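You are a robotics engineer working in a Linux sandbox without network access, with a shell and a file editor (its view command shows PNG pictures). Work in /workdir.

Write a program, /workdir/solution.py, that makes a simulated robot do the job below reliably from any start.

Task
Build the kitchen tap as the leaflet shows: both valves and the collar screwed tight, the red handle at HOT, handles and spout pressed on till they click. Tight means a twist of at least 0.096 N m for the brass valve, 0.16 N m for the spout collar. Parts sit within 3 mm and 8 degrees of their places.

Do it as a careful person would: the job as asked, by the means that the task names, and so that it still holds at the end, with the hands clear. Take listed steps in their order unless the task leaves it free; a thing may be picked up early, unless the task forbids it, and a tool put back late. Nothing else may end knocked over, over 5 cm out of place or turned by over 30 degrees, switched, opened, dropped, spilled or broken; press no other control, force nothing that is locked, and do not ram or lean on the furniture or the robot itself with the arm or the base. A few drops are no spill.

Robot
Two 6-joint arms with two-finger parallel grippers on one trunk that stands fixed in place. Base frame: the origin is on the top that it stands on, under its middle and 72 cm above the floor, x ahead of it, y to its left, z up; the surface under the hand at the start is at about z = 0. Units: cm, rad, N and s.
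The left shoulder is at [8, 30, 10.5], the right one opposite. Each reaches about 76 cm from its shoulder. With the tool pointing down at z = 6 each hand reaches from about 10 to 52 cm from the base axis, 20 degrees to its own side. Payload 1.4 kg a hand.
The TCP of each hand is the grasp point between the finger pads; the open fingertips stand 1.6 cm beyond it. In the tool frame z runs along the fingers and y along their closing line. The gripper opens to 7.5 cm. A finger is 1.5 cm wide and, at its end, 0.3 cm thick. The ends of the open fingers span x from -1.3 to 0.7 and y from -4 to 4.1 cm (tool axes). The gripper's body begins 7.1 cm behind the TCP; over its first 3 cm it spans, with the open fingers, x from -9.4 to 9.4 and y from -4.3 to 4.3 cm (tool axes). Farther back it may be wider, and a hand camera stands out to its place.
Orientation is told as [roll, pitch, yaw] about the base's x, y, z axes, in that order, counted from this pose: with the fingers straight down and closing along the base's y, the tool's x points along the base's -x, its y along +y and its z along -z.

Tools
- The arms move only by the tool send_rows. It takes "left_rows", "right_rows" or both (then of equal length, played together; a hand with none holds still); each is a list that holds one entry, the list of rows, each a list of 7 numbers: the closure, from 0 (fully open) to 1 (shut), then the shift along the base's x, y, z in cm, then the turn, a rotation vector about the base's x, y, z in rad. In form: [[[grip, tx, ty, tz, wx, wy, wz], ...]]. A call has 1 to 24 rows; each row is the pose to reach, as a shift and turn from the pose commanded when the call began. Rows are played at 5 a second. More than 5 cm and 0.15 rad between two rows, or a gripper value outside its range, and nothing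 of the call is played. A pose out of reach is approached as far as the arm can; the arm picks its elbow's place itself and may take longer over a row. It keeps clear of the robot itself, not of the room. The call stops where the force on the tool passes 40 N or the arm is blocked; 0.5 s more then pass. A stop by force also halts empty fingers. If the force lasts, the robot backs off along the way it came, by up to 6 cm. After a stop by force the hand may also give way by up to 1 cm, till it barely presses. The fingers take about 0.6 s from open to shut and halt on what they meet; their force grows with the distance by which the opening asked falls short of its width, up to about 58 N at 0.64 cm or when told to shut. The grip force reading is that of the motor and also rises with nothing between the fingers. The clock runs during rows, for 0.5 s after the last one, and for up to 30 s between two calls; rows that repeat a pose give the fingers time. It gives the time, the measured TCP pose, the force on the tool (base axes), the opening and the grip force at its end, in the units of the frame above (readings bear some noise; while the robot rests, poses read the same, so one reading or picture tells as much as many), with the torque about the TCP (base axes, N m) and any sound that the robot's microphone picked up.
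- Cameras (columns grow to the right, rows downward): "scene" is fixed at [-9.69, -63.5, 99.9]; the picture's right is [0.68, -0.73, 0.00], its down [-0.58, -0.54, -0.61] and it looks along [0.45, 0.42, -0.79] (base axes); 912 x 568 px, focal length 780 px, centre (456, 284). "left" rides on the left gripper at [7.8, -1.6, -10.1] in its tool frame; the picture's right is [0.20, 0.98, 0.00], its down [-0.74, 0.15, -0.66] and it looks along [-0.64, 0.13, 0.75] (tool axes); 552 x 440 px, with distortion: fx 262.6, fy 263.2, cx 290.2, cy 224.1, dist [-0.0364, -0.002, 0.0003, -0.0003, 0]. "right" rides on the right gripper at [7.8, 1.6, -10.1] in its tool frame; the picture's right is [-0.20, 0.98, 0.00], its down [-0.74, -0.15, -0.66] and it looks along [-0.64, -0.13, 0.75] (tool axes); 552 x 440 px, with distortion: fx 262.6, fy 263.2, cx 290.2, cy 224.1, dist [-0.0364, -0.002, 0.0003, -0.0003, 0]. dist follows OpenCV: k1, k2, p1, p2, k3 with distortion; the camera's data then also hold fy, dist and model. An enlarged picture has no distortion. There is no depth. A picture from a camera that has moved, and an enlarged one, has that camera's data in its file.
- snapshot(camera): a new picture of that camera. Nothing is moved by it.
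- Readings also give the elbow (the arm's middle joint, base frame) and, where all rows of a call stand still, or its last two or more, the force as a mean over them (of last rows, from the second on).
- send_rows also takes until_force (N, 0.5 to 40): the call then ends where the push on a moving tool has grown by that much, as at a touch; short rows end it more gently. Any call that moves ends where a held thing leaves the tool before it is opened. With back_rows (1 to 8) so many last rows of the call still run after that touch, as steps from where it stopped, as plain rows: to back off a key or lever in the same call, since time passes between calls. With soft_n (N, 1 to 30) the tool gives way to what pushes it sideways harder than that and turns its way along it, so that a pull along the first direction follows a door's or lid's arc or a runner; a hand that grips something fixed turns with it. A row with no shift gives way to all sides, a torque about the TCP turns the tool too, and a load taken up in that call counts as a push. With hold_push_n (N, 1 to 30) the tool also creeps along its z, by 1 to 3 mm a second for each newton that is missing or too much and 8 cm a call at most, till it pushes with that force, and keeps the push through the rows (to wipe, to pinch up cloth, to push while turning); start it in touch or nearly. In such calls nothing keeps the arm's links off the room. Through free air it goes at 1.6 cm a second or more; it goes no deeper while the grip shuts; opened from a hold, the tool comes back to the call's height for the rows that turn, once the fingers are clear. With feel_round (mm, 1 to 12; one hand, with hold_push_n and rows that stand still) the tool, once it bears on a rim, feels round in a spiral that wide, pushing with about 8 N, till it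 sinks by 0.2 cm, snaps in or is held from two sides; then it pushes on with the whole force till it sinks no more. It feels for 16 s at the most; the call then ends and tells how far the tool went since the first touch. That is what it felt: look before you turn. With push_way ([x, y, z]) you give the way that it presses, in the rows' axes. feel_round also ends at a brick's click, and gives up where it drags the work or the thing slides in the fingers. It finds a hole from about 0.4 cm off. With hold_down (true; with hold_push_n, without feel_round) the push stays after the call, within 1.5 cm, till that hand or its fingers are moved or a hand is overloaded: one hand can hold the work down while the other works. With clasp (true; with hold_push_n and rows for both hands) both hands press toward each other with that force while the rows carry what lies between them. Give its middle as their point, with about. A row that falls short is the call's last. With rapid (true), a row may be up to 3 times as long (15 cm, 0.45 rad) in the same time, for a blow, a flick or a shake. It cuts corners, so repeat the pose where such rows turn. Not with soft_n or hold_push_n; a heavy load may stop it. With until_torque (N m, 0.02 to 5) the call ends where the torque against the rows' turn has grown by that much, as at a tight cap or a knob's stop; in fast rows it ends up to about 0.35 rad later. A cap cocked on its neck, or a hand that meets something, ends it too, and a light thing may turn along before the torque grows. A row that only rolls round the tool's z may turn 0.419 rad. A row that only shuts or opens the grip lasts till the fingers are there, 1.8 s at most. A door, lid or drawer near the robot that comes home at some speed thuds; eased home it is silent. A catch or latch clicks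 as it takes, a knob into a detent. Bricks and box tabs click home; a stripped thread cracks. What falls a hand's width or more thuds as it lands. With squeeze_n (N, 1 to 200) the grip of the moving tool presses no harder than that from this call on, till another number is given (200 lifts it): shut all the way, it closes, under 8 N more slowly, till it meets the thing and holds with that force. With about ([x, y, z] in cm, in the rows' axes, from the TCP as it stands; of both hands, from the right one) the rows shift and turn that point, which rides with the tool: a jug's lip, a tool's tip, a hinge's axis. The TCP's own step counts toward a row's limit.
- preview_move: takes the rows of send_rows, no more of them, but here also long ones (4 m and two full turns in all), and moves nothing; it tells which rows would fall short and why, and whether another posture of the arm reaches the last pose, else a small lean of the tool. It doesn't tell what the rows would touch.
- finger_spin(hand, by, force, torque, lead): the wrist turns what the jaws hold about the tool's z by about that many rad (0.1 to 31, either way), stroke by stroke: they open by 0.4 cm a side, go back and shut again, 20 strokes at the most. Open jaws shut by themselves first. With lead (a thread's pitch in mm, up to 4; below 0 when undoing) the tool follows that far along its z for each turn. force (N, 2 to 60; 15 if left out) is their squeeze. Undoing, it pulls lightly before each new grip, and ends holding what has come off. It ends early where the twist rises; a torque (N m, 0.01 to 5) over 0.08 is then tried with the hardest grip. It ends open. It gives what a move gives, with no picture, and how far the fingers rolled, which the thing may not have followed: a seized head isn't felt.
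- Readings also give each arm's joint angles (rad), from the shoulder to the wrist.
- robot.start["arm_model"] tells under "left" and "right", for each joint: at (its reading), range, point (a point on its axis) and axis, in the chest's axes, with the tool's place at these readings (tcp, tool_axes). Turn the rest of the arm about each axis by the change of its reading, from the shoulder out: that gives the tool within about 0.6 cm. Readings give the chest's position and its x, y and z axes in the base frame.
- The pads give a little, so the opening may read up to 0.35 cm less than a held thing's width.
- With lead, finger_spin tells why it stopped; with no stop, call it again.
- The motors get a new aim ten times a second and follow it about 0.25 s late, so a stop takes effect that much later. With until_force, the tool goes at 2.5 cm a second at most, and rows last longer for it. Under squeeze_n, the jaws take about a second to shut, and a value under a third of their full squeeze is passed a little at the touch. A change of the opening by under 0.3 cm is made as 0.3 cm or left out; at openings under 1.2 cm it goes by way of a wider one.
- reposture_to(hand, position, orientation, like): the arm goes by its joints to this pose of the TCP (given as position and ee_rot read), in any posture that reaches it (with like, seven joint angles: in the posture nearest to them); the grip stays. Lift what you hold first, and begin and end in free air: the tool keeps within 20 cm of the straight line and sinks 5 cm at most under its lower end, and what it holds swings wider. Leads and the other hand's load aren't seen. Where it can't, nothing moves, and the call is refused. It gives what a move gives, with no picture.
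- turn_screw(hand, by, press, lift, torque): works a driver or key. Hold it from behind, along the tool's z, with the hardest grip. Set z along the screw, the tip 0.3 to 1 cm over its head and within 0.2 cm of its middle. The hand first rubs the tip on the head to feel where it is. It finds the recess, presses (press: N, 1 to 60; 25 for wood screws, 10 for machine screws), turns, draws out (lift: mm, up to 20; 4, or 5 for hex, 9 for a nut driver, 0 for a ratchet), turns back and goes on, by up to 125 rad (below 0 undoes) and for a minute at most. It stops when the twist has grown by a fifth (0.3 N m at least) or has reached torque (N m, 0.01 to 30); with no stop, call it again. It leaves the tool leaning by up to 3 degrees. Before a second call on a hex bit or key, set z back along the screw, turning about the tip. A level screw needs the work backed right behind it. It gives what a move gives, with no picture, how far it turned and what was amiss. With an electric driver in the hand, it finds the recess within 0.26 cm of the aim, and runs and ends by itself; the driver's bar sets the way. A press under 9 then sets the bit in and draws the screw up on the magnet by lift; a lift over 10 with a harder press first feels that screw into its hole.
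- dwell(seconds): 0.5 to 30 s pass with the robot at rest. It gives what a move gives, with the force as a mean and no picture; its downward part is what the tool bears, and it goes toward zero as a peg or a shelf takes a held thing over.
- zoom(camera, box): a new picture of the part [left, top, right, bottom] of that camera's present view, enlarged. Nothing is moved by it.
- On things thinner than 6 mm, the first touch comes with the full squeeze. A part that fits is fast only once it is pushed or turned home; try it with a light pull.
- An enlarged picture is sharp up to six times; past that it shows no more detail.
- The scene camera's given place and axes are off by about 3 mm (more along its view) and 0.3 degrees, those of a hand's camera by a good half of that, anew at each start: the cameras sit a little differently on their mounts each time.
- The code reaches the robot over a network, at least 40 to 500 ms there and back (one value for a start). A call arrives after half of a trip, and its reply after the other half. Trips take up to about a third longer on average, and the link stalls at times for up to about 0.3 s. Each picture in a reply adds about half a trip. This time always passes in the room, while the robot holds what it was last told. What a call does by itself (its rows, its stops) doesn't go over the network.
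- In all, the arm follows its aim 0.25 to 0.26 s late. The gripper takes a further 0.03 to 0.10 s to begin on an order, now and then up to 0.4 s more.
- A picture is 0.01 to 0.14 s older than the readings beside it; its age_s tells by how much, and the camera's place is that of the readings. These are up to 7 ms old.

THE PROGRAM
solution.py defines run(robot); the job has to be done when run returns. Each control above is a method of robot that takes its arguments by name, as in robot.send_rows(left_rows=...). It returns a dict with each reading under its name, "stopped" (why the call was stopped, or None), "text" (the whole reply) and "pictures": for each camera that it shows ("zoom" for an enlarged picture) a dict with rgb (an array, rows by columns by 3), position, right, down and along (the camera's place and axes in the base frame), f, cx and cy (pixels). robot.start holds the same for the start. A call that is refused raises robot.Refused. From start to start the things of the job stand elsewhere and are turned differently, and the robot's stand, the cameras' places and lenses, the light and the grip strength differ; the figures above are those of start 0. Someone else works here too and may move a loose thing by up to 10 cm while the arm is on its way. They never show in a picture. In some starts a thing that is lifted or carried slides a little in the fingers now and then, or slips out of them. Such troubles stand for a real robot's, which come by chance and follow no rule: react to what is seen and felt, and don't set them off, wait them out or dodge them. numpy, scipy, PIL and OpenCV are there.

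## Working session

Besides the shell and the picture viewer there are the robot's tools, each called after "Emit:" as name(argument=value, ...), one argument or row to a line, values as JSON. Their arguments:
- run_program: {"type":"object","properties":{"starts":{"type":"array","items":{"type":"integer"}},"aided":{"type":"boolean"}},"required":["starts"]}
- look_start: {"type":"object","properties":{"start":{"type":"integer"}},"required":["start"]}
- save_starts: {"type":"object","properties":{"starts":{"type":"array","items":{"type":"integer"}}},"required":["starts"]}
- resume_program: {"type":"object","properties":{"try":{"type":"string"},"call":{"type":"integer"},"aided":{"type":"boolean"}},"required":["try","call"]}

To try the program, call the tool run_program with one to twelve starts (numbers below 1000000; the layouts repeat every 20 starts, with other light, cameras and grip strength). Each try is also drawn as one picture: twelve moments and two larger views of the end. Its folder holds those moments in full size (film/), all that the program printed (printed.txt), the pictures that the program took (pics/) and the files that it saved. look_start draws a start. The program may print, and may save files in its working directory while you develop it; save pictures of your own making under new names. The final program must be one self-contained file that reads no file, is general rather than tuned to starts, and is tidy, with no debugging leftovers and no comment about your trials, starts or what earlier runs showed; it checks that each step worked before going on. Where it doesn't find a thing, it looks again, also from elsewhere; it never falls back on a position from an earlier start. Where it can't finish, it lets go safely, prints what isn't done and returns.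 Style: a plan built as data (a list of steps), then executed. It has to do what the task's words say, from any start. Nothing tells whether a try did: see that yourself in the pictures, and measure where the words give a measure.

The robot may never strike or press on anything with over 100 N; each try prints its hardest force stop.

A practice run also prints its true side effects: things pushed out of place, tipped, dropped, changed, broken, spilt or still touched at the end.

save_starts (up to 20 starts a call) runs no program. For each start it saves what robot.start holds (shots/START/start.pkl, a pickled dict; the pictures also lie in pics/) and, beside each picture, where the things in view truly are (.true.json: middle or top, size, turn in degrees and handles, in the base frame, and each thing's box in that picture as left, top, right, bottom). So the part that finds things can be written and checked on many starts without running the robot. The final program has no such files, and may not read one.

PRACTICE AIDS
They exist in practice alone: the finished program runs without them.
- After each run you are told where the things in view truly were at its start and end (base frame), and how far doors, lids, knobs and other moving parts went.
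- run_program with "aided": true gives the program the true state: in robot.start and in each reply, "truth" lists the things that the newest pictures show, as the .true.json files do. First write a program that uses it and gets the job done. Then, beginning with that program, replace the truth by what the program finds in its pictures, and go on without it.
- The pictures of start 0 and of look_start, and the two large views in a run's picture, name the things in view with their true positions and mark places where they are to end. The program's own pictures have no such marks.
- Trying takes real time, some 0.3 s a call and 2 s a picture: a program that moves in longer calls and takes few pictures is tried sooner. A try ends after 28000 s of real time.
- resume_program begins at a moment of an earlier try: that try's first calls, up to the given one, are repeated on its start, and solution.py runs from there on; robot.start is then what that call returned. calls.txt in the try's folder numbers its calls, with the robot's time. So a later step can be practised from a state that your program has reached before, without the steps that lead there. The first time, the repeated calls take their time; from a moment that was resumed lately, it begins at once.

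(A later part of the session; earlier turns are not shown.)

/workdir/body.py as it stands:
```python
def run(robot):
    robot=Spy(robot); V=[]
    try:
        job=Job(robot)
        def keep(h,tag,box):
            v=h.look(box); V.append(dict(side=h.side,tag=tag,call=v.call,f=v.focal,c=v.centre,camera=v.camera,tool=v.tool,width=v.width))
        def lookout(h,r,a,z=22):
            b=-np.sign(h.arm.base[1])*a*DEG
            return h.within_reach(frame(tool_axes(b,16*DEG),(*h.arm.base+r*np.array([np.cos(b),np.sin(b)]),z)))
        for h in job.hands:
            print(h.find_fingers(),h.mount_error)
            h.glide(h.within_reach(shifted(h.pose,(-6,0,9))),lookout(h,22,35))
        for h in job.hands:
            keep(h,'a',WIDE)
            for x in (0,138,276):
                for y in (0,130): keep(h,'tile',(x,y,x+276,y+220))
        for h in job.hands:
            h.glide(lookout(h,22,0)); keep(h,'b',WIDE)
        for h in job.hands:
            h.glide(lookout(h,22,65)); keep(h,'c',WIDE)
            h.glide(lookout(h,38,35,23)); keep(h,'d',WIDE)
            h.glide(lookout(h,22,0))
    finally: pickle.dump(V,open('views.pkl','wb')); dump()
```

```bash
cd /workdir && ls -la . src dev && cat mk.sh && wc -l src/*.py && cat src/00*.py src/10*.py src/20*.py
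```

```text
.:
total 104
drwxr-xr-x 10 agent agent  4096 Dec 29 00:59 .
drwxr-xr-x 22 root  root   4096 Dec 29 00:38 ..
drwxr-xr-x  2 agent agent  4096 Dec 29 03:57 __pycache__
-rw-r--r--  1 agent agent  1068 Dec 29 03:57 body.py
drwxr-xr-x  2 agent agent  4096 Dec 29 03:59 dev
-rwxr-xr-x  1 agent agent   493 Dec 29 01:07 mk.sh
drwxr-xr-x  2 agent agent  4096 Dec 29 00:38 pics
drwxr-xr-x 30 agent agent  4096 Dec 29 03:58 runs
drwxr-xr-x 22 agent agent  4096 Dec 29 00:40 shots
-rw-r--r--  1 agent agent 54705 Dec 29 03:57 solution.py
drwxr-xr-x  2 agent agent  4096 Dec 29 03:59 src
drwxr-xr-x  3 agent agent  4096 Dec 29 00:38 start0
drwxr-xr-x  3 agent agent  4096 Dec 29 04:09 tmp

dev:
total 76
drwxr-xr-x  2 agent agent 4096 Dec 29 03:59 .
drwxr-xr-x 10 agent agent 4096 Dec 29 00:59 ..
-rw-r--r--  1 agent agent 2215 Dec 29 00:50 ba.py
-rw-r--r--  1 agent agent 2774 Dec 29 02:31 ba2.py
-rw-r--r--  1 agent agent 1376 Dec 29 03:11 body_seq.py
-rw-r--r--  1 agent agent 7213 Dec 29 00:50 fit0.py
-rw-r--r--  1 agent agent 4721 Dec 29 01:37 hooks.py
-rw-r--r--  1 agent agent 1928 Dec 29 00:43 kin.py
-rw-r--r--  1 agent agent  683 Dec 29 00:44 mont.py
-rw-r--r--  1 agent agent 2125 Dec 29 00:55 parts0.py
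-rw-r--r--  1 agent agent 1372 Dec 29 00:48 plot.py
-rwxr-xr-x  1 agent agent  200 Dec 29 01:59 pr.sh
-rw-r--r--  1 agent agent 1316 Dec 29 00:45 rect.py
-rw-r--r--  1 agent agent 2162 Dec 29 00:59 show.py
-rw-r--r--  1 agent agent 2748 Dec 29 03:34 spout.py
-rw-r--r--  1 agent agent  734 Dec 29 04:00 sv.py
-rw-r--r--  1 agent agent 1424 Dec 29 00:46 xl.py

src:
total 76
drwxr-xr-x  2 agent agent  4096 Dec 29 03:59 .
drwxr-xr-x 10 agent agent  4096 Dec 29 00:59 ..
-rw-r--r--  1 agent agent  5115 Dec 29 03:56 10_geometry.py
-rw-r--r--  1 agent agent  9457 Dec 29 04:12 20_shapes.py
-rw-r--r--  1 agent agent 10256 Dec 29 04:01 30_vision.py
-rw-r--r--  1 agent agent  4564 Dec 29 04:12 35_search.py
-rw-r--r--  1 agent agent  7416 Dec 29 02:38 40_hand.py
-rw-r--r--  1 agent agent 17832 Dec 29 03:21 50_job.py
#!/bin/bash
# mk.sh [run mark]
cd /workdir
python3 - "$@" <<'P' > tmp/resume.py
import sys,glob,pickle,base64
if len(sys.argv)>1:
    d=sorted(glob.glob(f'runs/{sys.argv[1]}*'))[-1]; c,b=pickle.load(open(d+'/dbg.pkl','rb'))['marks'][sys.argv[2]]
    print('RESUME =',(sys.argv[2],c,base64.b64encode(b).decode())); print('resume',d,'call',c,file=sys.stderr)
else: print('RESUME = None')
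P
cat src/*.py tmp/resume.py dev/hooks.py body.py > solution.py; python3 -m py_compile solution.py && date
  156 src/10_geometry.py
  199 src/20_shapes.py
  192 src/30_vision.py
   86 src/35_search.py
  162 src/40_hand.py
  372 src/50_job.py
 1167 total
"""Builds the kitchen tap of the leaflet with two soft arms and their hand cameras.

The arms' readings are millimetres and degrees off, so every fine move is made against what the
hand camera sees: outline models of the tap body and of its parts are fitted to its pictures.
Lengths are in cm, angles in rad unless a name says otherwise. A pose is a 4 x 4 matrix.
"""
from dataclasses import dataclass
from itertools import product

import cv2
import numpy as np
from numpy.linalg import inv, norm
from scipy.spatial.transform import Rotation


class Trouble(Exception):
    """Something did not go as it should."""


# ---------------------------------------------------------------- geometry

UP = np.array([0.0, 0.0, 1.0])
TOOL_DOWN = np.diag([-1.0, 1.0, -1.0])
DEG = np.pi / 180


def rot(vector):
    return cv2.Rodrigues(np.asarray(vector, float))[0]


def rotvec(matrix):
    return Rotation.from_matrix(matrix[:3, :3]).as_rotvec()


def frame(axes=np.eye(3), place=(0, 0, 0)):
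    pose = np.eye(4)
    pose[:3, :3], pose[:3, 3] = axes, place
    return pose


def carry(pose, points):
    return np.asarray(points, float) @ pose[:3, :3].T + pose[:3, 3]


def unit(v):
    v = np.asarray(v, float)
    return v / (norm(v, axis=-1, keepdims=True) + 1e-12)


def shifted(pose, shift):
    return frame(pose[:3, :3], pose[:3, 3] + shift)


def raised(pose, height):
    return shifted(pose, height * UP)


def turned(pose, vector, centre):
    turn = rot(vector)
    return frame(turn, centre - turn @ centre) @ pose


def upright(x, y, z, yaw=0.0):
    return frame(rot(yaw * UP), (x, y, z))


def yaw_of(pose):
    """The heading of a pose, taken from its y axis (for a hand: its closing line)."""
    return np.arctan2(-pose[0, 1], pose[1, 1])


def lean_of(pose):
    return np.arccos(np.clip(pose[2, 2], -1, 1))


def swing(a, b):
    """The shortest turn that takes direction a to direction b, as a rotation vector."""
    axis = np.cross(unit(a), unit(b))
    return unit(axis) * np.arctan2(norm(axis), unit(a) @ unit(b))


def wrap(angle, period=2 * np.pi):
    return (angle + period / 2) % period - period / 2


def between(a, b, share):
    turn = rot(share * rotvec(b[:3, :3] @ a[:3, :3].T))
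    return frame(turn @ a[:3, :3], a[:3, 3] + share * (b[:3, 3] - a[:3, 3]))


def tool_axes(yaw, tilt):
    """Fingers down, then leaning forward by tilt, the whole turned to yaw."""
    return rot(yaw * UP) @ rot([0, -tilt, 0]) @ TOOL_DOWN


def clean(axes):
    u, _, vt = np.linalg.svd(axes)
    return u @ vt


class Arm:
    """Kinematics of one arm."""

    STIFFNESS = np.array([80, 80, 80, 40, 10, 10]) * 100.0  # of the joints, N cm / rad

    def __init__(self, model, chest):
        used = [i for i, axis in enumerate(model["axis"]) if norm(axis) > 0.5]
        self.rest = np.array(model["at"])[used]
        self.limits = np.array(model["range"])[used]
        self.points = carry(chest, np.array(model["point"])[used])
        self.axes = unit(np.array(model["axis"])[used]) @ chest[:3, :3].T
        self.tool = chest @ frame(clean(np.array(model["tool_axes"]).T), model["tcp"])
        self.base = self.points[0, :2]

    def forward(self, joints):
        """The tool's pose and the Jacobian (shift above turn)."""
        link = np.eye(4)
        points, axes = [], []
        for point, axis, angle in zip(self.points, self.axes, joints - self.rest):
            points.append(carry(link, point))
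            axes.append(link[:3, :3] @ axis)
            link = link @ turned(np.eye(4), axis * angle, point)
        pose = link @ self.tool
        return pose, np.hstack([np.cross(axes, pose[:3, 3] - points), axes]).T

    def inverse(self, pose):
        """Joint angles for a pose, limits aside, or None."""
        joints = self.rest.copy()
        joints[0] += self.axes[0, 2] * self.bearing(pose[:3, 3])
        for _ in range(40):
            now, jacobian = self.forward(joints)
            error = np.r_[pose[:3, 3] - now[:3, 3], rotvec(pose[:3, :3] @ now[:3, :3].T)]
            if norm(error[:3]) < 1e-4 and norm(error[3:]) < 1e-5:
                return joints
            step = np.linalg.lstsq(jacobian, error, rcond=1e-6)[0]
            joints += step * min(1.0, 0.4 / np.abs(step).max())
        return None

    def margin(self, pose):
        """How far the joints stay from their ends at this pose; below zero it is out of reach."""
        joints = self.inverse(pose)
        if joints is None:
            return -1.0
        room = np.minimum(joints - self.limits[:, 0], self.limits[:, 1] - joints)
        room[2] = min(room[2], joints[2] - 0.45)  # keep the elbow from straightening
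        return room.min()

    def pushing(self, pose, force):
        """What to command so that the soft joints bear this force with the tool at this pose."""
        joints = self.inverse(pose)
        if joints is None:
            raise Trouble("the place is out of reach")
        return self.forward(joints + force @ self.forward(joints)[1][:3] / self.STIFFNESS)[0]

    def bearing(self, point):
        return np.arctan2(point[1] - self.base[1], point[0] - self.base[0])


# ---------------------------------------------------------------- shapes of the kit
# Every shape stands on its origin with its axis along z. The tap body's origin lies on the bench
# under its middle socket, with y towards HOT and the labels on the -x side.

BOARD = 1.2  # top of the kit board
SLAB, DECK, SHOULDER, BOSS, NIPPLE = 5.06, 7.2, 9.4, 9.6, 10.8  # heights on the tap body
SOCKETS = {"HOT": 8.5, "COLD": -8.5, "middle": 0.0}  # along the body's y
HEX_FLATS = 1.7
OPEN = 7.5  # widest opening of the fingers
TIP = 1.6  # the fingertips stand this far beyond the TCP


@dataclass
class Shape:
    """Edges to fit to pictures, and upright tubes (x, y, r in, r out, z0, z1) that block sight."""
    edges: list
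    solids: list
    middle: tuple
    size: float = 5.0  # a picture of it should show this much to either side

    def joined(self, other, pose):
        """This shape with another one standing on it."""
        def moved(edge):
            def points(eye, step):
                at, ways = edge(carry(inv(pose), eye), step)
                return carry(pose, at), ways @ pose[:3, :3].T
            return points
        x0, y0, z = pose[:3, 3]
        solids = [(x + x0, y + y0, inner, outer, z0 + z, z1 + z) for x, y, inner, outer, z0, z1 in other.solids]
        return Shape(self.edges + [moved(edge) for edge in other.edges], self.solids + solids, self.middle)

    def rims(self):
        """Points round both ends of all tubes."""
        return np.array([(x + outer * np.cos(a), y + outer * np.sin(a), z) for x, y, _, outer, *ends in self.solids
                         for z in ends for a in np.arange(8) * np.pi / 4])

    def gap(self, points):
        """The least distance of the points (own frame) from the shape."""
        x, y, _, outer, z0, z1 = np.array(self.solids, float).T[:, :, None]
        aside = np.hypot(points[:, 0] - x, points[:, 1] - y) - outer
        beyond = np.maximum(z0 - points[:, 2], points[:, 2] - z1)
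        return (np.hypot(aside.clip(0), beyond.clip(0)) + np.maximum(aside, beyond).clip(max=0)).min()


def circle(z, r, side="all", x=0.0, y=0.0):
    def points(eye, step):
        angles = np.arange(0, 2 * np.pi, min(step / r, 0.3))
        out = np.c_[np.cos(angles), np.sin(angles), 0 * angles]
        at = np.array([x, y, z]) + r * out
        near = ((eye - at) * out).sum(1) > 0
        keep = {"all": near | True, "near": near, "far": ~near}[side]
        return at[keep], np.cross(UP, out)[keep]
    return points


def line(a, b, hidden_from=None):
    a, b = np.array(a, float), np.array(b, float)

    def points(eye, step):
        n = max(2, int(norm(b - a) / step))
        if hidden_from is not None and (eye - a) @ hidden_from > 0:
            n = 0
        shares = (np.arange(n) + 0.5) / max(n, 1)
        return a + shares[:, None] * (b - a), np.tile(unit(b - a), (n, 1))
    return points


def tube(path, r):
    """The two outlines of a round tube along a path."""
    path = np.array(path, float)
    run = np.r_[0, np.cumsum(norm(np.diff(path, axis=0), axis=1))]

    def along(s):
        return np.stack([np.interp(s, run, path[:, k]) for k in range(3)], 1)

    def points(eye, step):
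        n = max(2, int(run[-1] / step))
        s = (np.arange(n) + 0.5) / n * run[-1]
        at, way = along(s), unit(along(s + 0.3) - along(s - 0.3))
        sight = eye - at
        sight -= way * (sight * way).sum(1, keepdims=True)
        keep = norm(sight, axis=1) > 1.5 * r
        at, way, sight = at[keep], way[keep], sight[keep]
        front = (r / norm(sight, axis=1))[:, None]
        side = np.sqrt(1 - front ** 2) * np.cross(way, unit(sight))
        at = at + r * front * unit(sight)
        return np.vstack([at + r * side, at - r * side]), np.vstack([way, way])
    return points


def wall(r, z0, z1, y=0.0):
    return tube([(0, y, z0), (0, y, z1)], r)


def tap_shape():
    edges = [line((5.07, -12.5, 5.12), (5.07, 12.5, 5.12), hidden_from=(1, 0, 0)),
             circle(NIPPLE + 0.02, 1.255, "near"), circle(NIPPLE - 0.075, 1.16, "far"), circle(NIPPLE - 0.065, 1.485, "far"),
             circle(SHOULDER + 0.015, 1.2, "far"), wall(1.495, SHOULDER + 0.2, NIPPLE - 0.1),
             circle(SHOULDER + 0.02, 1.845, "near"), circle(SHOULDER - 0.02, 1.905, "far"), wall(1.895, DECK + 0.1, SHOULDER - 0.1)]
    solids = [(0, 0, 1.25, 1.85, DECK, SHOULDER), (0, 0, 1.33, 1.42, SHOULDER, NIPPLE)]
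    solids += [(0, y, 0, 2.7, SLAB, DECK - 0.05) for y in np.linspace(-8.5, 8.5, 13)]
    solids += [(x, y, 0, 2.0, BOARD, SLAB - 0.1) for x in (-4, -0.5, 3) for y in np.linspace(-10.5, 10.5, 9)]
    for s in (1, -1):
        y = s * SOCKETS["HOT"]
        label = [(x, s * along, SLAB) for x, along in ((-4.95, 6.525), (-3.455, 6.525), (-3.455, 10.52), (-4.95, 10.52))]
        edges += [line(a, b) for a, b in zip(label, label[1:] + label[:1])]
        edges += [circle(BOSS, 1.975, y=y), circle(BOSS, 1.105, y=y), circle(BOSS - 0.135, 1.0, y=y),
                  wall(1.995, DECK + 0.1, BOSS - 0.3, y=y), circle(DECK + 0.03, 0.74, y=s * 4.71),
                  line((-5.5, s * 12.475, SLAB - 0.02), (5, s * 12.475, SLAB - 0.02), hidden_from=(0, s, 0))]
        solids.append((0, y, 1.12, 1.96, DECK, BOSS))
    return Shape(edges, solids, (0, 0, 8))


def valve_shape():
    edges = [circle(2.4, 1.2), circle(2.2, 1.2, "near"), wall(0.395, 3.7, 5.4),
             circle(5.4, 0.395), circle(3.6, 0.395, "near")]
    corners = [(0.98 * np.cos(a), 0.98 * np.sin(a)) for a in np.arange(7) * np.pi / 3]
    for a, b in zip(corners, corners[1:]):
        edges += [line((*a, 3.6), (*b, 3.6)), line((*a, 2.4), (*b, 2.4)), line((*a, 2.4), (*a, 3.6))]
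    solids = [(0, 0, 0, 0.9, 0, 2.2), (0, 0, 0, 1.2, 2.2, 2.4), (0, 0, 0, HEX_FLATS / 2, 2.4, 3.6),
              (0, 0, 0, 0.395, 3.6, 5.4)]
    return Shape(edges, solids, (0, 0, 3.2))


def ring_shape(r, height, face_out, face_in, bore):
    edges = [circle(height, face_out), circle(0.02, r, "near"), wall(r, 0.1, height - 0.1),
             circle(height, face_in), circle(height - face_in + bore, bore)]
    return Shape(edges, [(0, 0, face_in, face_out - 0.02, 0, height)], (0, 0, height * 0.7))


def limiter_shape():
    edges = [circle(1.2, 1.005), circle(1.1, 1.1, "near"), circle(0.1, 1.1, "near"), wall(1.1, 0.1, 1.1)]
    return Shape(edges, [(0, 0, 0, 0.97, 0, 1.2)], (0, 0, 0.8))


def bush_shape():
    edges = [circle(2.8, 1.13), circle(2.8, 0.943, "near"), circle(2.77, 0.915, "far"),
             circle(0.07, 1.143, "near"), wall(1.143, 0.1, 2.7)]
    return Shape(edges, [(0, 0, 0.95, 1.09, 0, 2.8)], (0, 0, 2.0))


def handle_shape():
    edges = [circle(3.0, 1.8), circle(3.05, 1.09, "far"), circle(3.0, 1.1, "near"),
             circle(2.7, 1.95, "near"), wall(2.03, 0.5, 2.4)]
    return Shape(edges, [(0, 0, 0, 1.75, 0, 3.0), (0, 0, 0, 1.92, 0, 2.65)], (0, 0, 2.2))


SPOUT_BEND = [(6.5 * np.cos(a) - 6.5, 0, 14.0 + 6.5 * np.sin(a)) for a in np.linspace(0, np.pi, 37)]


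def spout_foot_shape():
    edges = [wall(0.89, 0.2, 2.9), circle(0, 0.77), circle(3.0, 1.2, "near"), circle(3.4, 1.2, "near"), wall(1.0, 3.5, 5.5)]
    edges += [circle(z, 0.9, "near") for z in (0.75, 0.95, 1.55, 1.75)]
    solids = [(0, 0, 0, 0.77, 0, 0.15), (0, 0, 0, 0.89, 0.15, 3.0), (0, 0, 0, 1.2, 3.0, 3.4), (0, 0, 0, 0.98, 3.4, 5.5)]
    return Shape(edges, solids, (0, 0, 1.5))


def spout_shape():
    foot = spout_foot_shape()
    edges = [tube([(0, 0, 5.5)] + SPOUT_BEND + [(-13, 0, 13.0)], 1.0), tube([(-13, 0, 12.9), (-13, 0, 11.8)], 1.1)]
    solids = [(0, 0, 0, 0.98, z, z + 2.9) for z in (5.4, 8.3, 11.2)]
    solids += [(x, 0, 0, 0.75, z - 0.6, z + 0.6) for x, _, z in SPOUT_BEND[2::2] + [(-13, 0, 12.6)]]
    return Shape(foot.edges + edges, foot.solids + solids, (0, 0, 5), 17.5)


def finger_shape(width):
    """The outline of the open fingers in the tool's frame, as the hand camera sees it."""
    edges = []
    for s in (1, -1):
        y = s * width / 2
        edges += [line((0.7, y + s * 0.26, 1.5), (0.7, y + s * 0.62, -0.9)),
                  line((0.7, y + s * 0.68, -1.3), (0.7, y + s * 1.51, -3.5)),
                  line((0.5, y, 1.6), (-0.4, y, 1.6)), line((-0.66, y, 1.4), (-2.34, y, -0.5))]
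    return Shape(edges, [], (0, 0, 0))


def gripper_points(width):
    """Points on the outside of the fingers, the gripper's body and its camera, in the tool's frame."""
    points = []
    for z in np.linspace(TIP, -5.3, 10):
        thickness = np.interp(z, (-5.3, -3.5, -1, TIP), (2.5, 1.5, 0.65, 0.3))
        back = np.interp(z, (-5.3, -3.3, -0.5, TIP), (-9.2, -5.0, -2.4, -0.6))
        points += [(x, s * (width / 2 + y), z) for x in np.linspace(back, 0.7, 6) for y in (0, thickness) for s in (1, -1)]
    points += product(np.linspace(-9.4, 2.4, 9), np.linspace(-4.3, 4.3, 5), (-7.1, -9.5))
    points += product((-7.4, -4, -0.6), (-3, 0, 3), (-12, -15, -18))
    points += product((3.5, 6.5, 9.9), (-3.3, 0, 3.3), (-9.3, -12.7))
    return np.array(points)


TAP = tap_shape()
SPOUT_FOOT = spout_foot_shape()
SPOUT_GLINTS = Shape([tube(SPOUT_BEND[6:], r) for r in (0.15, 0.45, 0.75)], [], (-6.5, 0, 18))
ARM_FOOT = Shape([], [(0, 0, 0, 6.2, 0, 14)], (0, 0, 7))
SHAPES = {"valve": valve_shape(), "shroud": ring_shape(2.0, 1.8, 1.955, 1.41, 1.26),
          "red handle": handle_shape(), "blue handle": handle_shape(), "limiter": limiter_shape(),
          "bush": bush_shape(),
          "collar": ring_shape(1.9, 2.2, 1.867, 1.105, 0.955), "spout": spout_shape()}cat: 'src/00*.py': No such file or directory
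```

```bash
cd /workdir && cat src/30*.py src/35*.py
```

```text
# ---------------------------------------------------------------- fitting shapes to pictures

def behind_solids(points, eye, solids, slack=0.02):
    """Which points a shape's tubes hide from the eye (all in the shape's frame)."""
    hidden = np.zeros(len(points), bool)
    ray = eye - points
    rise = np.where(np.abs(ray[:, 2]) < 1e-6, 1e-6, ray[:, 2])
    flat = ray[:, :2]
    for x, y, inner, outer, z0, z1 in solids:
        a, b = (z0 + slack - points[:, 2]) / rise, (z1 - slack - points[:, 2]) / rise
        first, last = np.clip(np.minimum(a, b), 0, 1), np.clip(np.maximum(a, b), 0, 1)
        start = points[:, :2] - (x, y)
        nearest = np.clip(-(start * flat).sum(1) / ((flat * flat).sum(1) + 1e-9), first, last)
        far0, far1, near = (norm(start + t[:, None] * flat, axis=1) for t in (first, last, nearest))
        hidden |= (last > first) & (near < outer - slack) & (np.maximum(far0, far1) > inner + slack)
    return hidden


def behind_gripper(points, eye, width):
    """Which points the gripper hides from the eye (all in the tool's frame)."""
    blocks = [[(0, 0, 1, -6.3), (1, 0, 0, 1.4), (0, 1, 0, 4.5), (0, -1, 0, 4.5)]]  # a x + b y + c z <= d
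    for s in (1, -1):
        inner = (0, -s, 0, 0.06 - width / 2)
        blocks += [[inner, (1, 0, 0, 0.8), (0, 0, 1, 1.72), (-1, 0, 1.0, 2.35), (0, s, 0.3, width / 2 + 0.9)],
                   [inner, (1, 0, 0, 1.0), (0, 0, 1, -4.8), (0, s, 0, width / 2 + 2.4)]]
    hidden = np.zeros(len(points), bool)
    for block in blocks:
        block = np.array(block + [(-1, 0, 0, 9.5), (0, 0, -1, 20)], float)
        room = block[:, 3] - points @ block[:, :3].T
        rate = (eye - points) @ block[:, :3].T
        rate[np.abs(rate) < 1e-9] = 1e-9
        first = np.where(rate < 0, room / rate, 0).max(1).clip(0)
        last = np.where(rate > 0, room / rate, 1).min(1).clip(max=1)
        hidden |= last > first
    return hidden


class View:
    """A picture without distortion, with the poses of its camera and of the hand that bore it."""

    RIM = 120  # empty pixels round the edge maps

    def __init__(self, picture, camera, tool=None, width=None):
        self.rgb = picture["rgb"]
        self.image = cv2.GaussianBlur(self.rgb.astype(np.float32), (0, 0), 0.8)
        self.focal = picture["f"]
        self.centre = np.array([picture["cx"], picture["cy"]]) - 0.5
        self.camera, self.tool, self.width = camera, tool, width
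        self.strangers = []  # pose and opening of other grippers in sight
        self.maps = None

    @property
    def eye(self):
        return self.camera[:3, 3]

    def correct(self, change):
        self.camera, self.tool = change @ self.camera, change @ self.tool

    def pixels(self, points):
        seen = (points - self.eye) @ self.camera[:3, :3]
        return self.centre + self.focal * seen[..., :2] / np.maximum(seen[..., 2:], 0.01)

    def on_level(self, pixels, height):
        """Where the lines of sight through these pixels meet a level (far away if they never do)."""
        rays = np.c_[(pixels - self.centre) / self.focal, np.ones(len(pixels))] @ self.camera[:3, :3].T
        return self.eye + rays * (height - self.eye[2]) / np.minimum(rays[:, 2:], -1e-3)

    def inside(self, pixels):
        return ((pixels > 3) & (pixels < np.array(self.rgb.shape[1::-1]) - 4)).all(-1)

    def shows(self, points, others=()):
        """Which points lie in the picture and are hidden neither by the gripper nor by other things."""
        free = self.inside(self.pixels(points))
        for tool, width in self.strangers + [(self.tool, self.width)] * (self.width is not None):
            back = inv(tool)
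            free &= ~behind_gripper(carry(back, points), carry(back, self.eye), width)
        for shape, pose in others:
            back = inv(pose)
            free &= ~behind_solids(carry(back, points), carry(back, self.eye), shape.solids, -0.03)
        return free

    def outline(self, shape, pose, others=(), spacing=5):
        """The shape's visible edge points (its own frame), their pixels and the normals there."""
        eye = carry(inv(pose), self.eye)
        step = spacing * norm(eye - shape.middle) / self.focal
        points, ways = (np.vstack(part) for part in zip(*(edge(eye, step) for edge in shape.edges)))
        keep = ~behind_solids(points, eye, shape.solids) & self.shows(carry(pose, points), others)
        points, ways = points[keep], ways[keep]
        pixels = self.pixels(carry(pose, points))
        along = unit(self.pixels(carry(pose, points + 0.01 * ways)) - pixels)
        return points, pixels, along[:, ::-1] * (-1, 1)

    def edges_across(self, pixels, normals, reach):
        """Offsets and strengths of the picture's edges on short lines across the outline."""
        offsets = np.arange(-reach - 2, reach + 3.0)
        lines = pixels[:, None] + offsets[None, :, None] * normals[:, None]
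        profile = 0
        for aside in (-2, 0, 2):
            grid = (lines + aside * (normals[:, ::-1] * (1, -1))[:, None]).astype(np.float32)
            profile = profile + cv2.remap(self.image, grid, None, cv2.INTER_LINEAR,
                                          borderMode=cv2.BORDER_REPLICATE) / 3
        slope = norm(profile[:, 2:] - profile[:, :-2], axis=2) / 2
        before, here, after = slope[:, :-2], slope[:, 1:-1], slope[:, 2:]
        peak = (here > before) & (here >= after)
        nudge = 0.5 * (before - after) / np.minimum(before - 2 * here + after, -1e-6)
        return offsets[2:-2] + np.where(peak, nudge, 0), np.where(peak, here ** 2 / (here ** 2 + 25), 0)

    def edge_maps(self):
        """Eight maps that tell where the picture has an edge with a given normal."""
        if self.maps is None:
            gx, gy = cv2.Sobel(self.image, -1, 1, 0) / 8, cv2.Sobel(self.image, -1, 0, 1) / 8
            xx, xy, yy = (gx * gx).sum(2), (gx * gy).sum(2), (gy * gy).sum(2)
            self.maps = []
            for angle in np.arange(8) * np.pi / 8:
                c, s = np.cos(angle), np.sin(angle)
                across = c * c * xx + 2 * c * s * xy + s * s * yy
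                strength = np.maximum(across - 3 * (xx + yy - across), 0).astype(np.float32)
                self.maps.append(cv2.GaussianBlur(strength / (strength + 25), (0, 0), self.focal / 330 + 0.3))
            self.maps = np.pad(self.maps, ((0, 0), (self.RIM,) * 2, (self.RIM,) * 2))
        return self.maps


def direction_bins(normals):
    return np.round(np.arctan2(normals[:, 1], normals[:, 0]) / (np.pi / 8)).astype(int) % 8


def slide(view, shape, pose, others, reach, count):
    """The likeliest poses, with their votes, that sliding the outline over the picture by up to reach gives."""
    points, pixels, normals = view.outline(shape, pose, others)
    if len(points) < 12:
        return []
    depth = (carry(pose, points.mean(0)) - view.eye) @ view.camera[:3, 2]
    span = int(min(reach * view.focal / depth, View.RIM - 1)) + 1
    maps = view.edge_maps()
    votes = np.zeros((2 * span + 1, 2 * span + 1), np.float32)
    for (x, y), k in zip(np.round(pixels).astype(int) + View.RIM - span, direction_bins(normals)):
        votes += maps[k, y:y + 2 * span + 1, x:x + 2 * span + 1]
    peaks = np.argwhere(votes == cv2.dilate(votes, np.ones((7, 7))))
    peaks = peaks[np.argsort(-votes[tuple(peaks.T)])][:count]
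    return [(shifted(pose, view.camera[:3, :2] @ (peak[::-1] - span) * depth / view.focal),
             votes[tuple(peak)] / (len(points) + 10)) for peak in peaks]


def refine(views, shape, pose, prior, others=(), widths=(5, 3.5, 2.5, 1.8, 1.3, 1.0, 0.8)):
    """Draws the outline onto the pictures' edges. Gives the pose and the share of it that has an edge."""
    guess, pivot, turn_spread, shift_spread = prior
    stiffness = np.diag(np.r_[np.ones(3) * turn_spread, np.ones(3) * shift_spread] ** -2.0)
    support = np.zeros(1)
    for width in widths:
        lines = []
        for view in views:
            points, pixels, normals = view.outline(shape, pose, others)
            if len(points):
                lines.append((view, points, pixels, normals, *view.edges_across(pixels, normals, int(3 * width) + 3)))
        if sum(len(item[1]) for item in lines) < 12:
            return pose, 0.0
        for _ in range(5):
            change = pose @ inv(guess)
            centre = carry(change, pivot)
            matrix = stiffness.copy()
            pull = -stiffness @ np.r_[rotvec(change), centre - pivot]
            support = []
            for view, points, pixels, normals, offsets, strengths in lines:
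                world = carry(pose, points)
                seen = (world - view.eye) @ view.camera[:3, :3]
                miss = offsets - ((view.pixels(world) - pixels) * normals).sum(1, keepdims=True)
                weights = strengths * np.exp(-0.5 * (miss / width) ** 2)
                total = weights.sum(1)
                miss = (weights * miss).sum(1) / (total + 1e-9)
                trust = total / (total + 0.15) / (2 * width) ** 2
                slope = np.c_[normals, -(normals * seen[:, :2]).sum(1) / seen[:, 2]] * view.focal / seen[:, 2:]
                slope = slope @ view.camera[:3, :3].T
                rows = np.c_[np.cross(world - centre, slope), slope]
                matrix += rows.T @ (rows * trust[:, None])
                pull += rows.T @ (trust * miss)
                support.append(np.minimum(total, 1))
            step = np.linalg.solve(matrix, pull)
            pose = shifted(turned(pose, step[:3], centre), step[3:])
    return pose, float(np.concatenate(support).mean())


def fit(views, shape, guess, turn_spread, shift_spread, pivot=None, others=(), starts=None):
    """The pose near a guess at which a shape best fits the pictures, and its score (0 to 1)."""
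    pivot = carry(guess, shape.middle) if pivot is None else pivot
    prior = guess, pivot, turn_spread, shift_spread
    reach = 2.5 * np.hypot(np.max(shift_spread), np.min(turn_spread) * norm(carry(guess, shape.middle) - pivot))
    tries = []
    for start in starts or [guess]:
        tries += [start] + [pose for pose, _ in slide(views[0], shape, start, others, reach, 2)]
    return max((refine(views, shape, start, prior, others) for start in tries), key=lambda found: found[1])


# ---------------------------------------------------------------- finding things in a picture

# hue from and to (degrees), least saturation
COLOURS = {"red": (-20, 14, 0.42), "blue": (195, 260, 0.17), "orange": (15, 36, 0.62), "brass": (30, 52, 0.62)}


def painted(view, colour):
    """Which pixels have this colour."""
    hue, saturation, value = cv2.split(cv2.cvtColor(view.image / 255, cv2.COLOR_RGB2HSV))
    first, last, least = COLOURS[colour]
    return ((hue - first) % 360 <= last - first) & (saturation >= least) & (value > 0.12)


def patches(view, colour, height):
    """The middles of the patches of a colour, taken to lie at this height."""
    mask = cv2.morphologyEx(painted(view, colour).astype(np.uint8), cv2.MORPH_CLOSE, np.ones((5, 5)))
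    _, _, stats, middles = cv2.connectedComponentsWithStats(mask)
    points = view.on_level(middles[1:][stats[1:, cv2.CC_STAT_AREA] >= 12], height)
    return points[norm(points - view.eye, axis=1) < 70]


def has_colour(view, shape, pose, colour):
    """Whether the shape's area in the picture has this colour; with None, whether it is plain grey."""
    area = np.zeros(view.rgb.shape[:2], np.uint8)
    cv2.fillConvexPoly(area, cv2.convexHull(np.round(view.pixels(carry(pose, shape.rims()))).astype(np.int32)), 1)
    shares = {name: painted(view, name)[area > 0].sum() / (area.sum() + 1) for name in COLOURS}
    if colour:
        return shares[colour] > max(0.05, shares[{"red": "blue"}.get(colour, "red")])
    return max(shares["red"], shares["orange"], shares["brass"], shares["blue"] / 2) < 0.06


def contrast(view, shape, pose, others):
    """By how much the picture's edges on the outline run along it rather than across it. Clutter has none."""
    _, pixels, normals = view.outline(shape, pose, others)
    (x, y), bins = np.round(pixels).astype(int).T + View.RIM, direction_bins(normals)
    maps = view.edge_maps()
    return float((maps[bins, y, x] - maps[(bins + 4) % 8, y, x]).sum() / (len(pixels) + 5))


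def put_on_level(view, shape, pose, height):
    """Moves a pose along the line of sight till the shape's middle is at this height."""
    middle = carry(pose, shape.middle)
    return shifted(pose, view.on_level(view.pixels(middle[None]), height)[0] - middle)


def spot_tap(view, shape):
    """The tap body's pose and score, found by its red and blue labels and then by its outline."""
    labels = np.array([(-4.2, SOCKETS[socket], SLAB) for socket in ("HOT", "COLD")])
    found = [(None, 0.0)]
    for red, blue in product(patches(view, "red", SLAB), patches(view, "blue", SLAB)):
        scale = norm(labels[0] - labels[1]) / (norm(red - blue) + 1e-6)
        if 0.75 < scale < 1.3:
            middle = view.eye + scale * ((red + blue) / 2 - view.eye)
            turn = rot(np.arctan2((blue - red)[0], (red - blue)[1]) * UP)
            guess = frame(turn, middle - turn @ labels.mean(0))
            if len(view.outline(shape, guess)[0]) > 100:
                starts = [turned(guess, angle * DEG * turn[:, 1], middle) for angle in (0, -5, 5)]
                found.append(fit([view], shape, guess, 4 * DEG, 0.8, middle, starts=starts))
    return max(found, key=lambda option: option[1])


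def spot(view, shape, rests, colour, others):
    """Likely poses of a shape that rests anywhere on the level in one of these ways."""
    height = carry(rests[0], shape.middle)[2]
    if colour:
        places, reach = patches(view, colour, height), 1.8
    else:
        places, reach = view.on_level(np.array(list(product(range(25, 552, 45), range(25, 440, 45)))), height), 3.0
    places = places[(norm(places - view.eye, axis=1) < 52) & view.shows(places, others)]
    votes = []
    for place, rest in product(places, rests):
        votes += slide(view, shape, shifted(rest, place - carry(rest, shape.middle)), others, reach, 1)
    tried, found = [], []
    for guess, _ in sorted(votes, key=lambda option: -option[1]):
        guess = put_on_level(view, shape, guess, height)
        middle = carry(guess, shape.middle)
        in_sight = view.shows(carry(guess, shape.rims()), others).mean() > 0.8
        if in_sight and len(tried) < 7 and all(norm(middle - other) > 1.5 for other in tried):
            tried.append(middle)
            prior = guess, middle, np.array([2, 2, 10]) * DEG, 0.5
            pose, score = refine([view], shape, guess, prior, others, (2.5, 1.8, 1.3, 1.0, 0.8))
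            if score > 0.38 and contrast(view, shape, pose, others) > 0.1 and has_colour(view, shape, pose, colour):
                found.append(pose)
    return found
```

```bash
cd /workdir && cat src/40*.py
```

```text
# ---------------------------------------------------------------- one hand

WIDE, MEDIUM, CLOSE = (0, 0, 552, 440), (120, 10, 460, 282), (190, 100, 390, 260)  # parts of the picture


class Hand:
    """Moves one arm by poses in the true frame; its camera keeps the readings' error known."""

    def __init__(self, robot, side):
        self.robot, self.side = robot, side
        start = robot.start
        self.arm = Arm(start["arm_model"][side], frame(clean(np.array(start["chest axes"]).T), start["chest position"]))
        self.note(start)
        self.read = frame(self.arm.tool[:3, :3], self.read[:3, 3])
        self.aim = self.read.copy()  # the pose last commanded
        self.mount = inv(self.read) @ self.camera_pose(start["pictures"][side])
        self.mount_error = np.zeros(3)
        self.twist, self.shift = np.eye(3), np.zeros(3)  # from read to true
        self.closure, self.squeeze = 0.0, 200
        self.hold = None  # pose of the held part in the tool's frame

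    # -- readings

    def note(self, reply):
        self.reply = reply
        angles = reply[self.side + "_ee_rot"]
        self.read = frame(Rotation.from_euler("xyz", angles).as_matrix() @ TOOL_DOWN, reply[self.side + "_position"])
        self.force = np.array(reply[self.side + "_wrist_force"], float)
        self.torque = np.array(reply[self.side + "_torque"], float)
        self.width = reply[self.side + "_grip_width"]

    @property
    def pose(self):
        return frame(self.twist @ self.read[:3, :3], self.read[:3, 3] + self.shift)

    def as_read(self, pose):
        return frame(self.twist.T @ pose[:3, :3], pose[:3, 3] - self.shift)

    def correct(self, change, views=()):
        """Takes in that the hand is truly at change @ pose."""
        true = change @ self.pose
        self.twist, self.shift = clean(true[:3, :3] @ self.read[:3, :3].T), true[:3, 3] - self.read[:3, 3]
        for view in views:
            view.correct(change)

    def margin(self, pose):
        return self.arm.margin(self.as_read(pose))

    def within_reach(self, pose):
        """The pose, leaning outward about the fingertips as far as the wrist needs it."""
        axis = rot(self.arm.bearing(pose[:3, 3]) * UP) @ (0, -1, 0)
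        for lean in np.arange(0, 50, 3) * DEG:
            leaning = turned(pose, lean * axis, carry(pose, TIP * UP))
            if self.margin(leaning) > 0.03:
                return leaning
        return pose

    @property
    def lag(self):
        """How far the commanded pose is ahead of the hand: shift, and turn about the vertical."""
        return np.r_[self.aim[:3, 3] - self.read[:3, 3], rotvec(self.aim[:3, :3] @ self.read[:3, :3].T)[2]]

    # -- pictures

    @staticmethod
    def camera_pose(picture):
        return frame(clean(np.array([picture["right"], picture["down"], picture["along"]]).T), picture["position"])

    def look(self, box=MEDIUM):
        picture = self.robot.zoom(camera=self.side, box=list(box))["pictures"]["zoom"]
        self.read = self.camera_pose(picture) @ inv(self.mount)
        return View(picture, self.pose @ shifted(self.mount, self.mount_error), self.pose, self.width)

    def box_round(self, point, half_width):
        """The part of the camera's picture that shows so many cm to either side of a point."""
        seen = carry(inv(self.pose @ self.mount), point)
        half = np.clip(263 * half_width / norm(seen), 46, 270) * np.array([1, 0.8])
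        middle = np.clip((290, 224) + 263 * seen[:2] / max(seen[2], 1), half, (552, 440) - half)
        return [int(v) for v in (*middle - half, *middle + half)]

    def find_fingers(self):
        """Measures where the camera really sits, from the outline of the open fingers."""
        view = self.look((170, 120, 410, 312))
        view.width = None
        pose, score = fit([view], finger_shape(self.width), view.tool, 0.004, 0.25, pivot=view.eye)
        if score > 0.45:
            self.mount_error -= carry(inv(view.tool) @ pose, TIP * UP) - TIP * UP
        return score > 0.45

    # -- moves

    def send(self, aims, closures=None, **options):
        """Plays commanded poses as rows. Gives the reason if the robot stopped them."""
        closures = [self.closure] * len(aims) if closures is None else closures
        for first in range(0, len(aims), 24):
            batch = list(zip(aims, closures))[first:first + 24]
            rows = [[float(v) for v in (closure, *(aim[:3, 3] - self.aim[:3, 3]), *rotvec(aim[:3, :3] @ self.aim[:3, :3].T))]
                    for aim, closure in batch]
            self.note(self.robot.send_rows(**{self.side + "_rows": [rows]}, squeeze_n=self.squeeze, **options))
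            self.aim, self.closure = batch[-1]
            if self.reply["stopped"] or "out of reach" in self.reply["text"]:
                self.aim = self.read.copy()  # the robot goes on from where it got to
                return self.reply["stopped"]
        return None

    def rows_to(self, aims, pace=2.5, turn_pace=0.13):
        """Commanded poses along straight lines through the aims."""
        rows, last = [], self.aim
        for aim in aims:
            turn = norm(rotvec(aim[:3, :3] @ last[:3, :3].T))
            count = int(max(norm(aim[:3, 3] - last[:3, 3]) / pace, turn / turn_pace)) + 1
            rows += [between(last, aim, share) for share in np.arange(1, count + 1) / count]
            last = aim
        return rows

    def play(self, aims, pace=2.5, width=None):
        """Plays a move that nothing should stop."""
        rows = self.rows_to(aims, pace)
        closure = self.closure if width is None else 1 - width / OPEN
        stop = self.send(rows + rows[-1:], [closure] * (len(rows) + 1))
        if stop:
            raise Trouble(f"the {self.side} arm was stopped: {stop}")

    def glide(self, *goals, pace=2.5, width=None):
        """Goes through free air, to within some millimetres."""
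        self.play([self.as_read(goal) for goal in goals], pace, width)

    def aim_for(self, goal):
        """What to command for a goal nearby, if the arm goes on trailing its aim as it does now."""
        goal = self.as_read(goal)
        return frame(clean(goal[:3, :3] @ self.read[:3, :3].T @ self.aim[:3, :3]),
                     goal[:3, 3] - self.read[:3, 3] + self.aim[:3, 3])

    def nudge(self, goal, pace=0.6):
        self.play([self.aim_for(goal)], pace)

    def settle(self, goal, point=np.zeros(3), aside=0.06, high=0.15):
        """Creeps in free air till the point (tool frame) is where the goal puts it."""
        for _ in range(7):
            miss = carry(goal, point) - carry(self.pose, point)
            askew = norm(rotvec(goal[:3, :3] @ self.pose[:3, :3].T)) > 1.2 * DEG
            if norm(miss[:2]) < aside and abs(miss[2]) < high and not askew:
                return True
            miss[2] *= 0.75 * (abs(miss[2]) > high / 2)  # the shoulder sticks and then jumps
            step = shifted(self.pose, miss)
            if askew:
                step = turned(step, rotvec(goal[:3, :3] @ step[:3, :3].T), carry(step, point))
            self.nudge(step, max(0.12, norm(miss) / 6))
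        return False

    def relax(self):
        """Stops pushing."""
        self.play([self.read])

    def grip(self, squeeze):
        self.squeeze = squeeze
        self.send([self.aim] * 7, [1.0] * 7)

    def spread(self, width):
        self.send([self.aim] * 3, [1 - width / OPEN] * 3)
```

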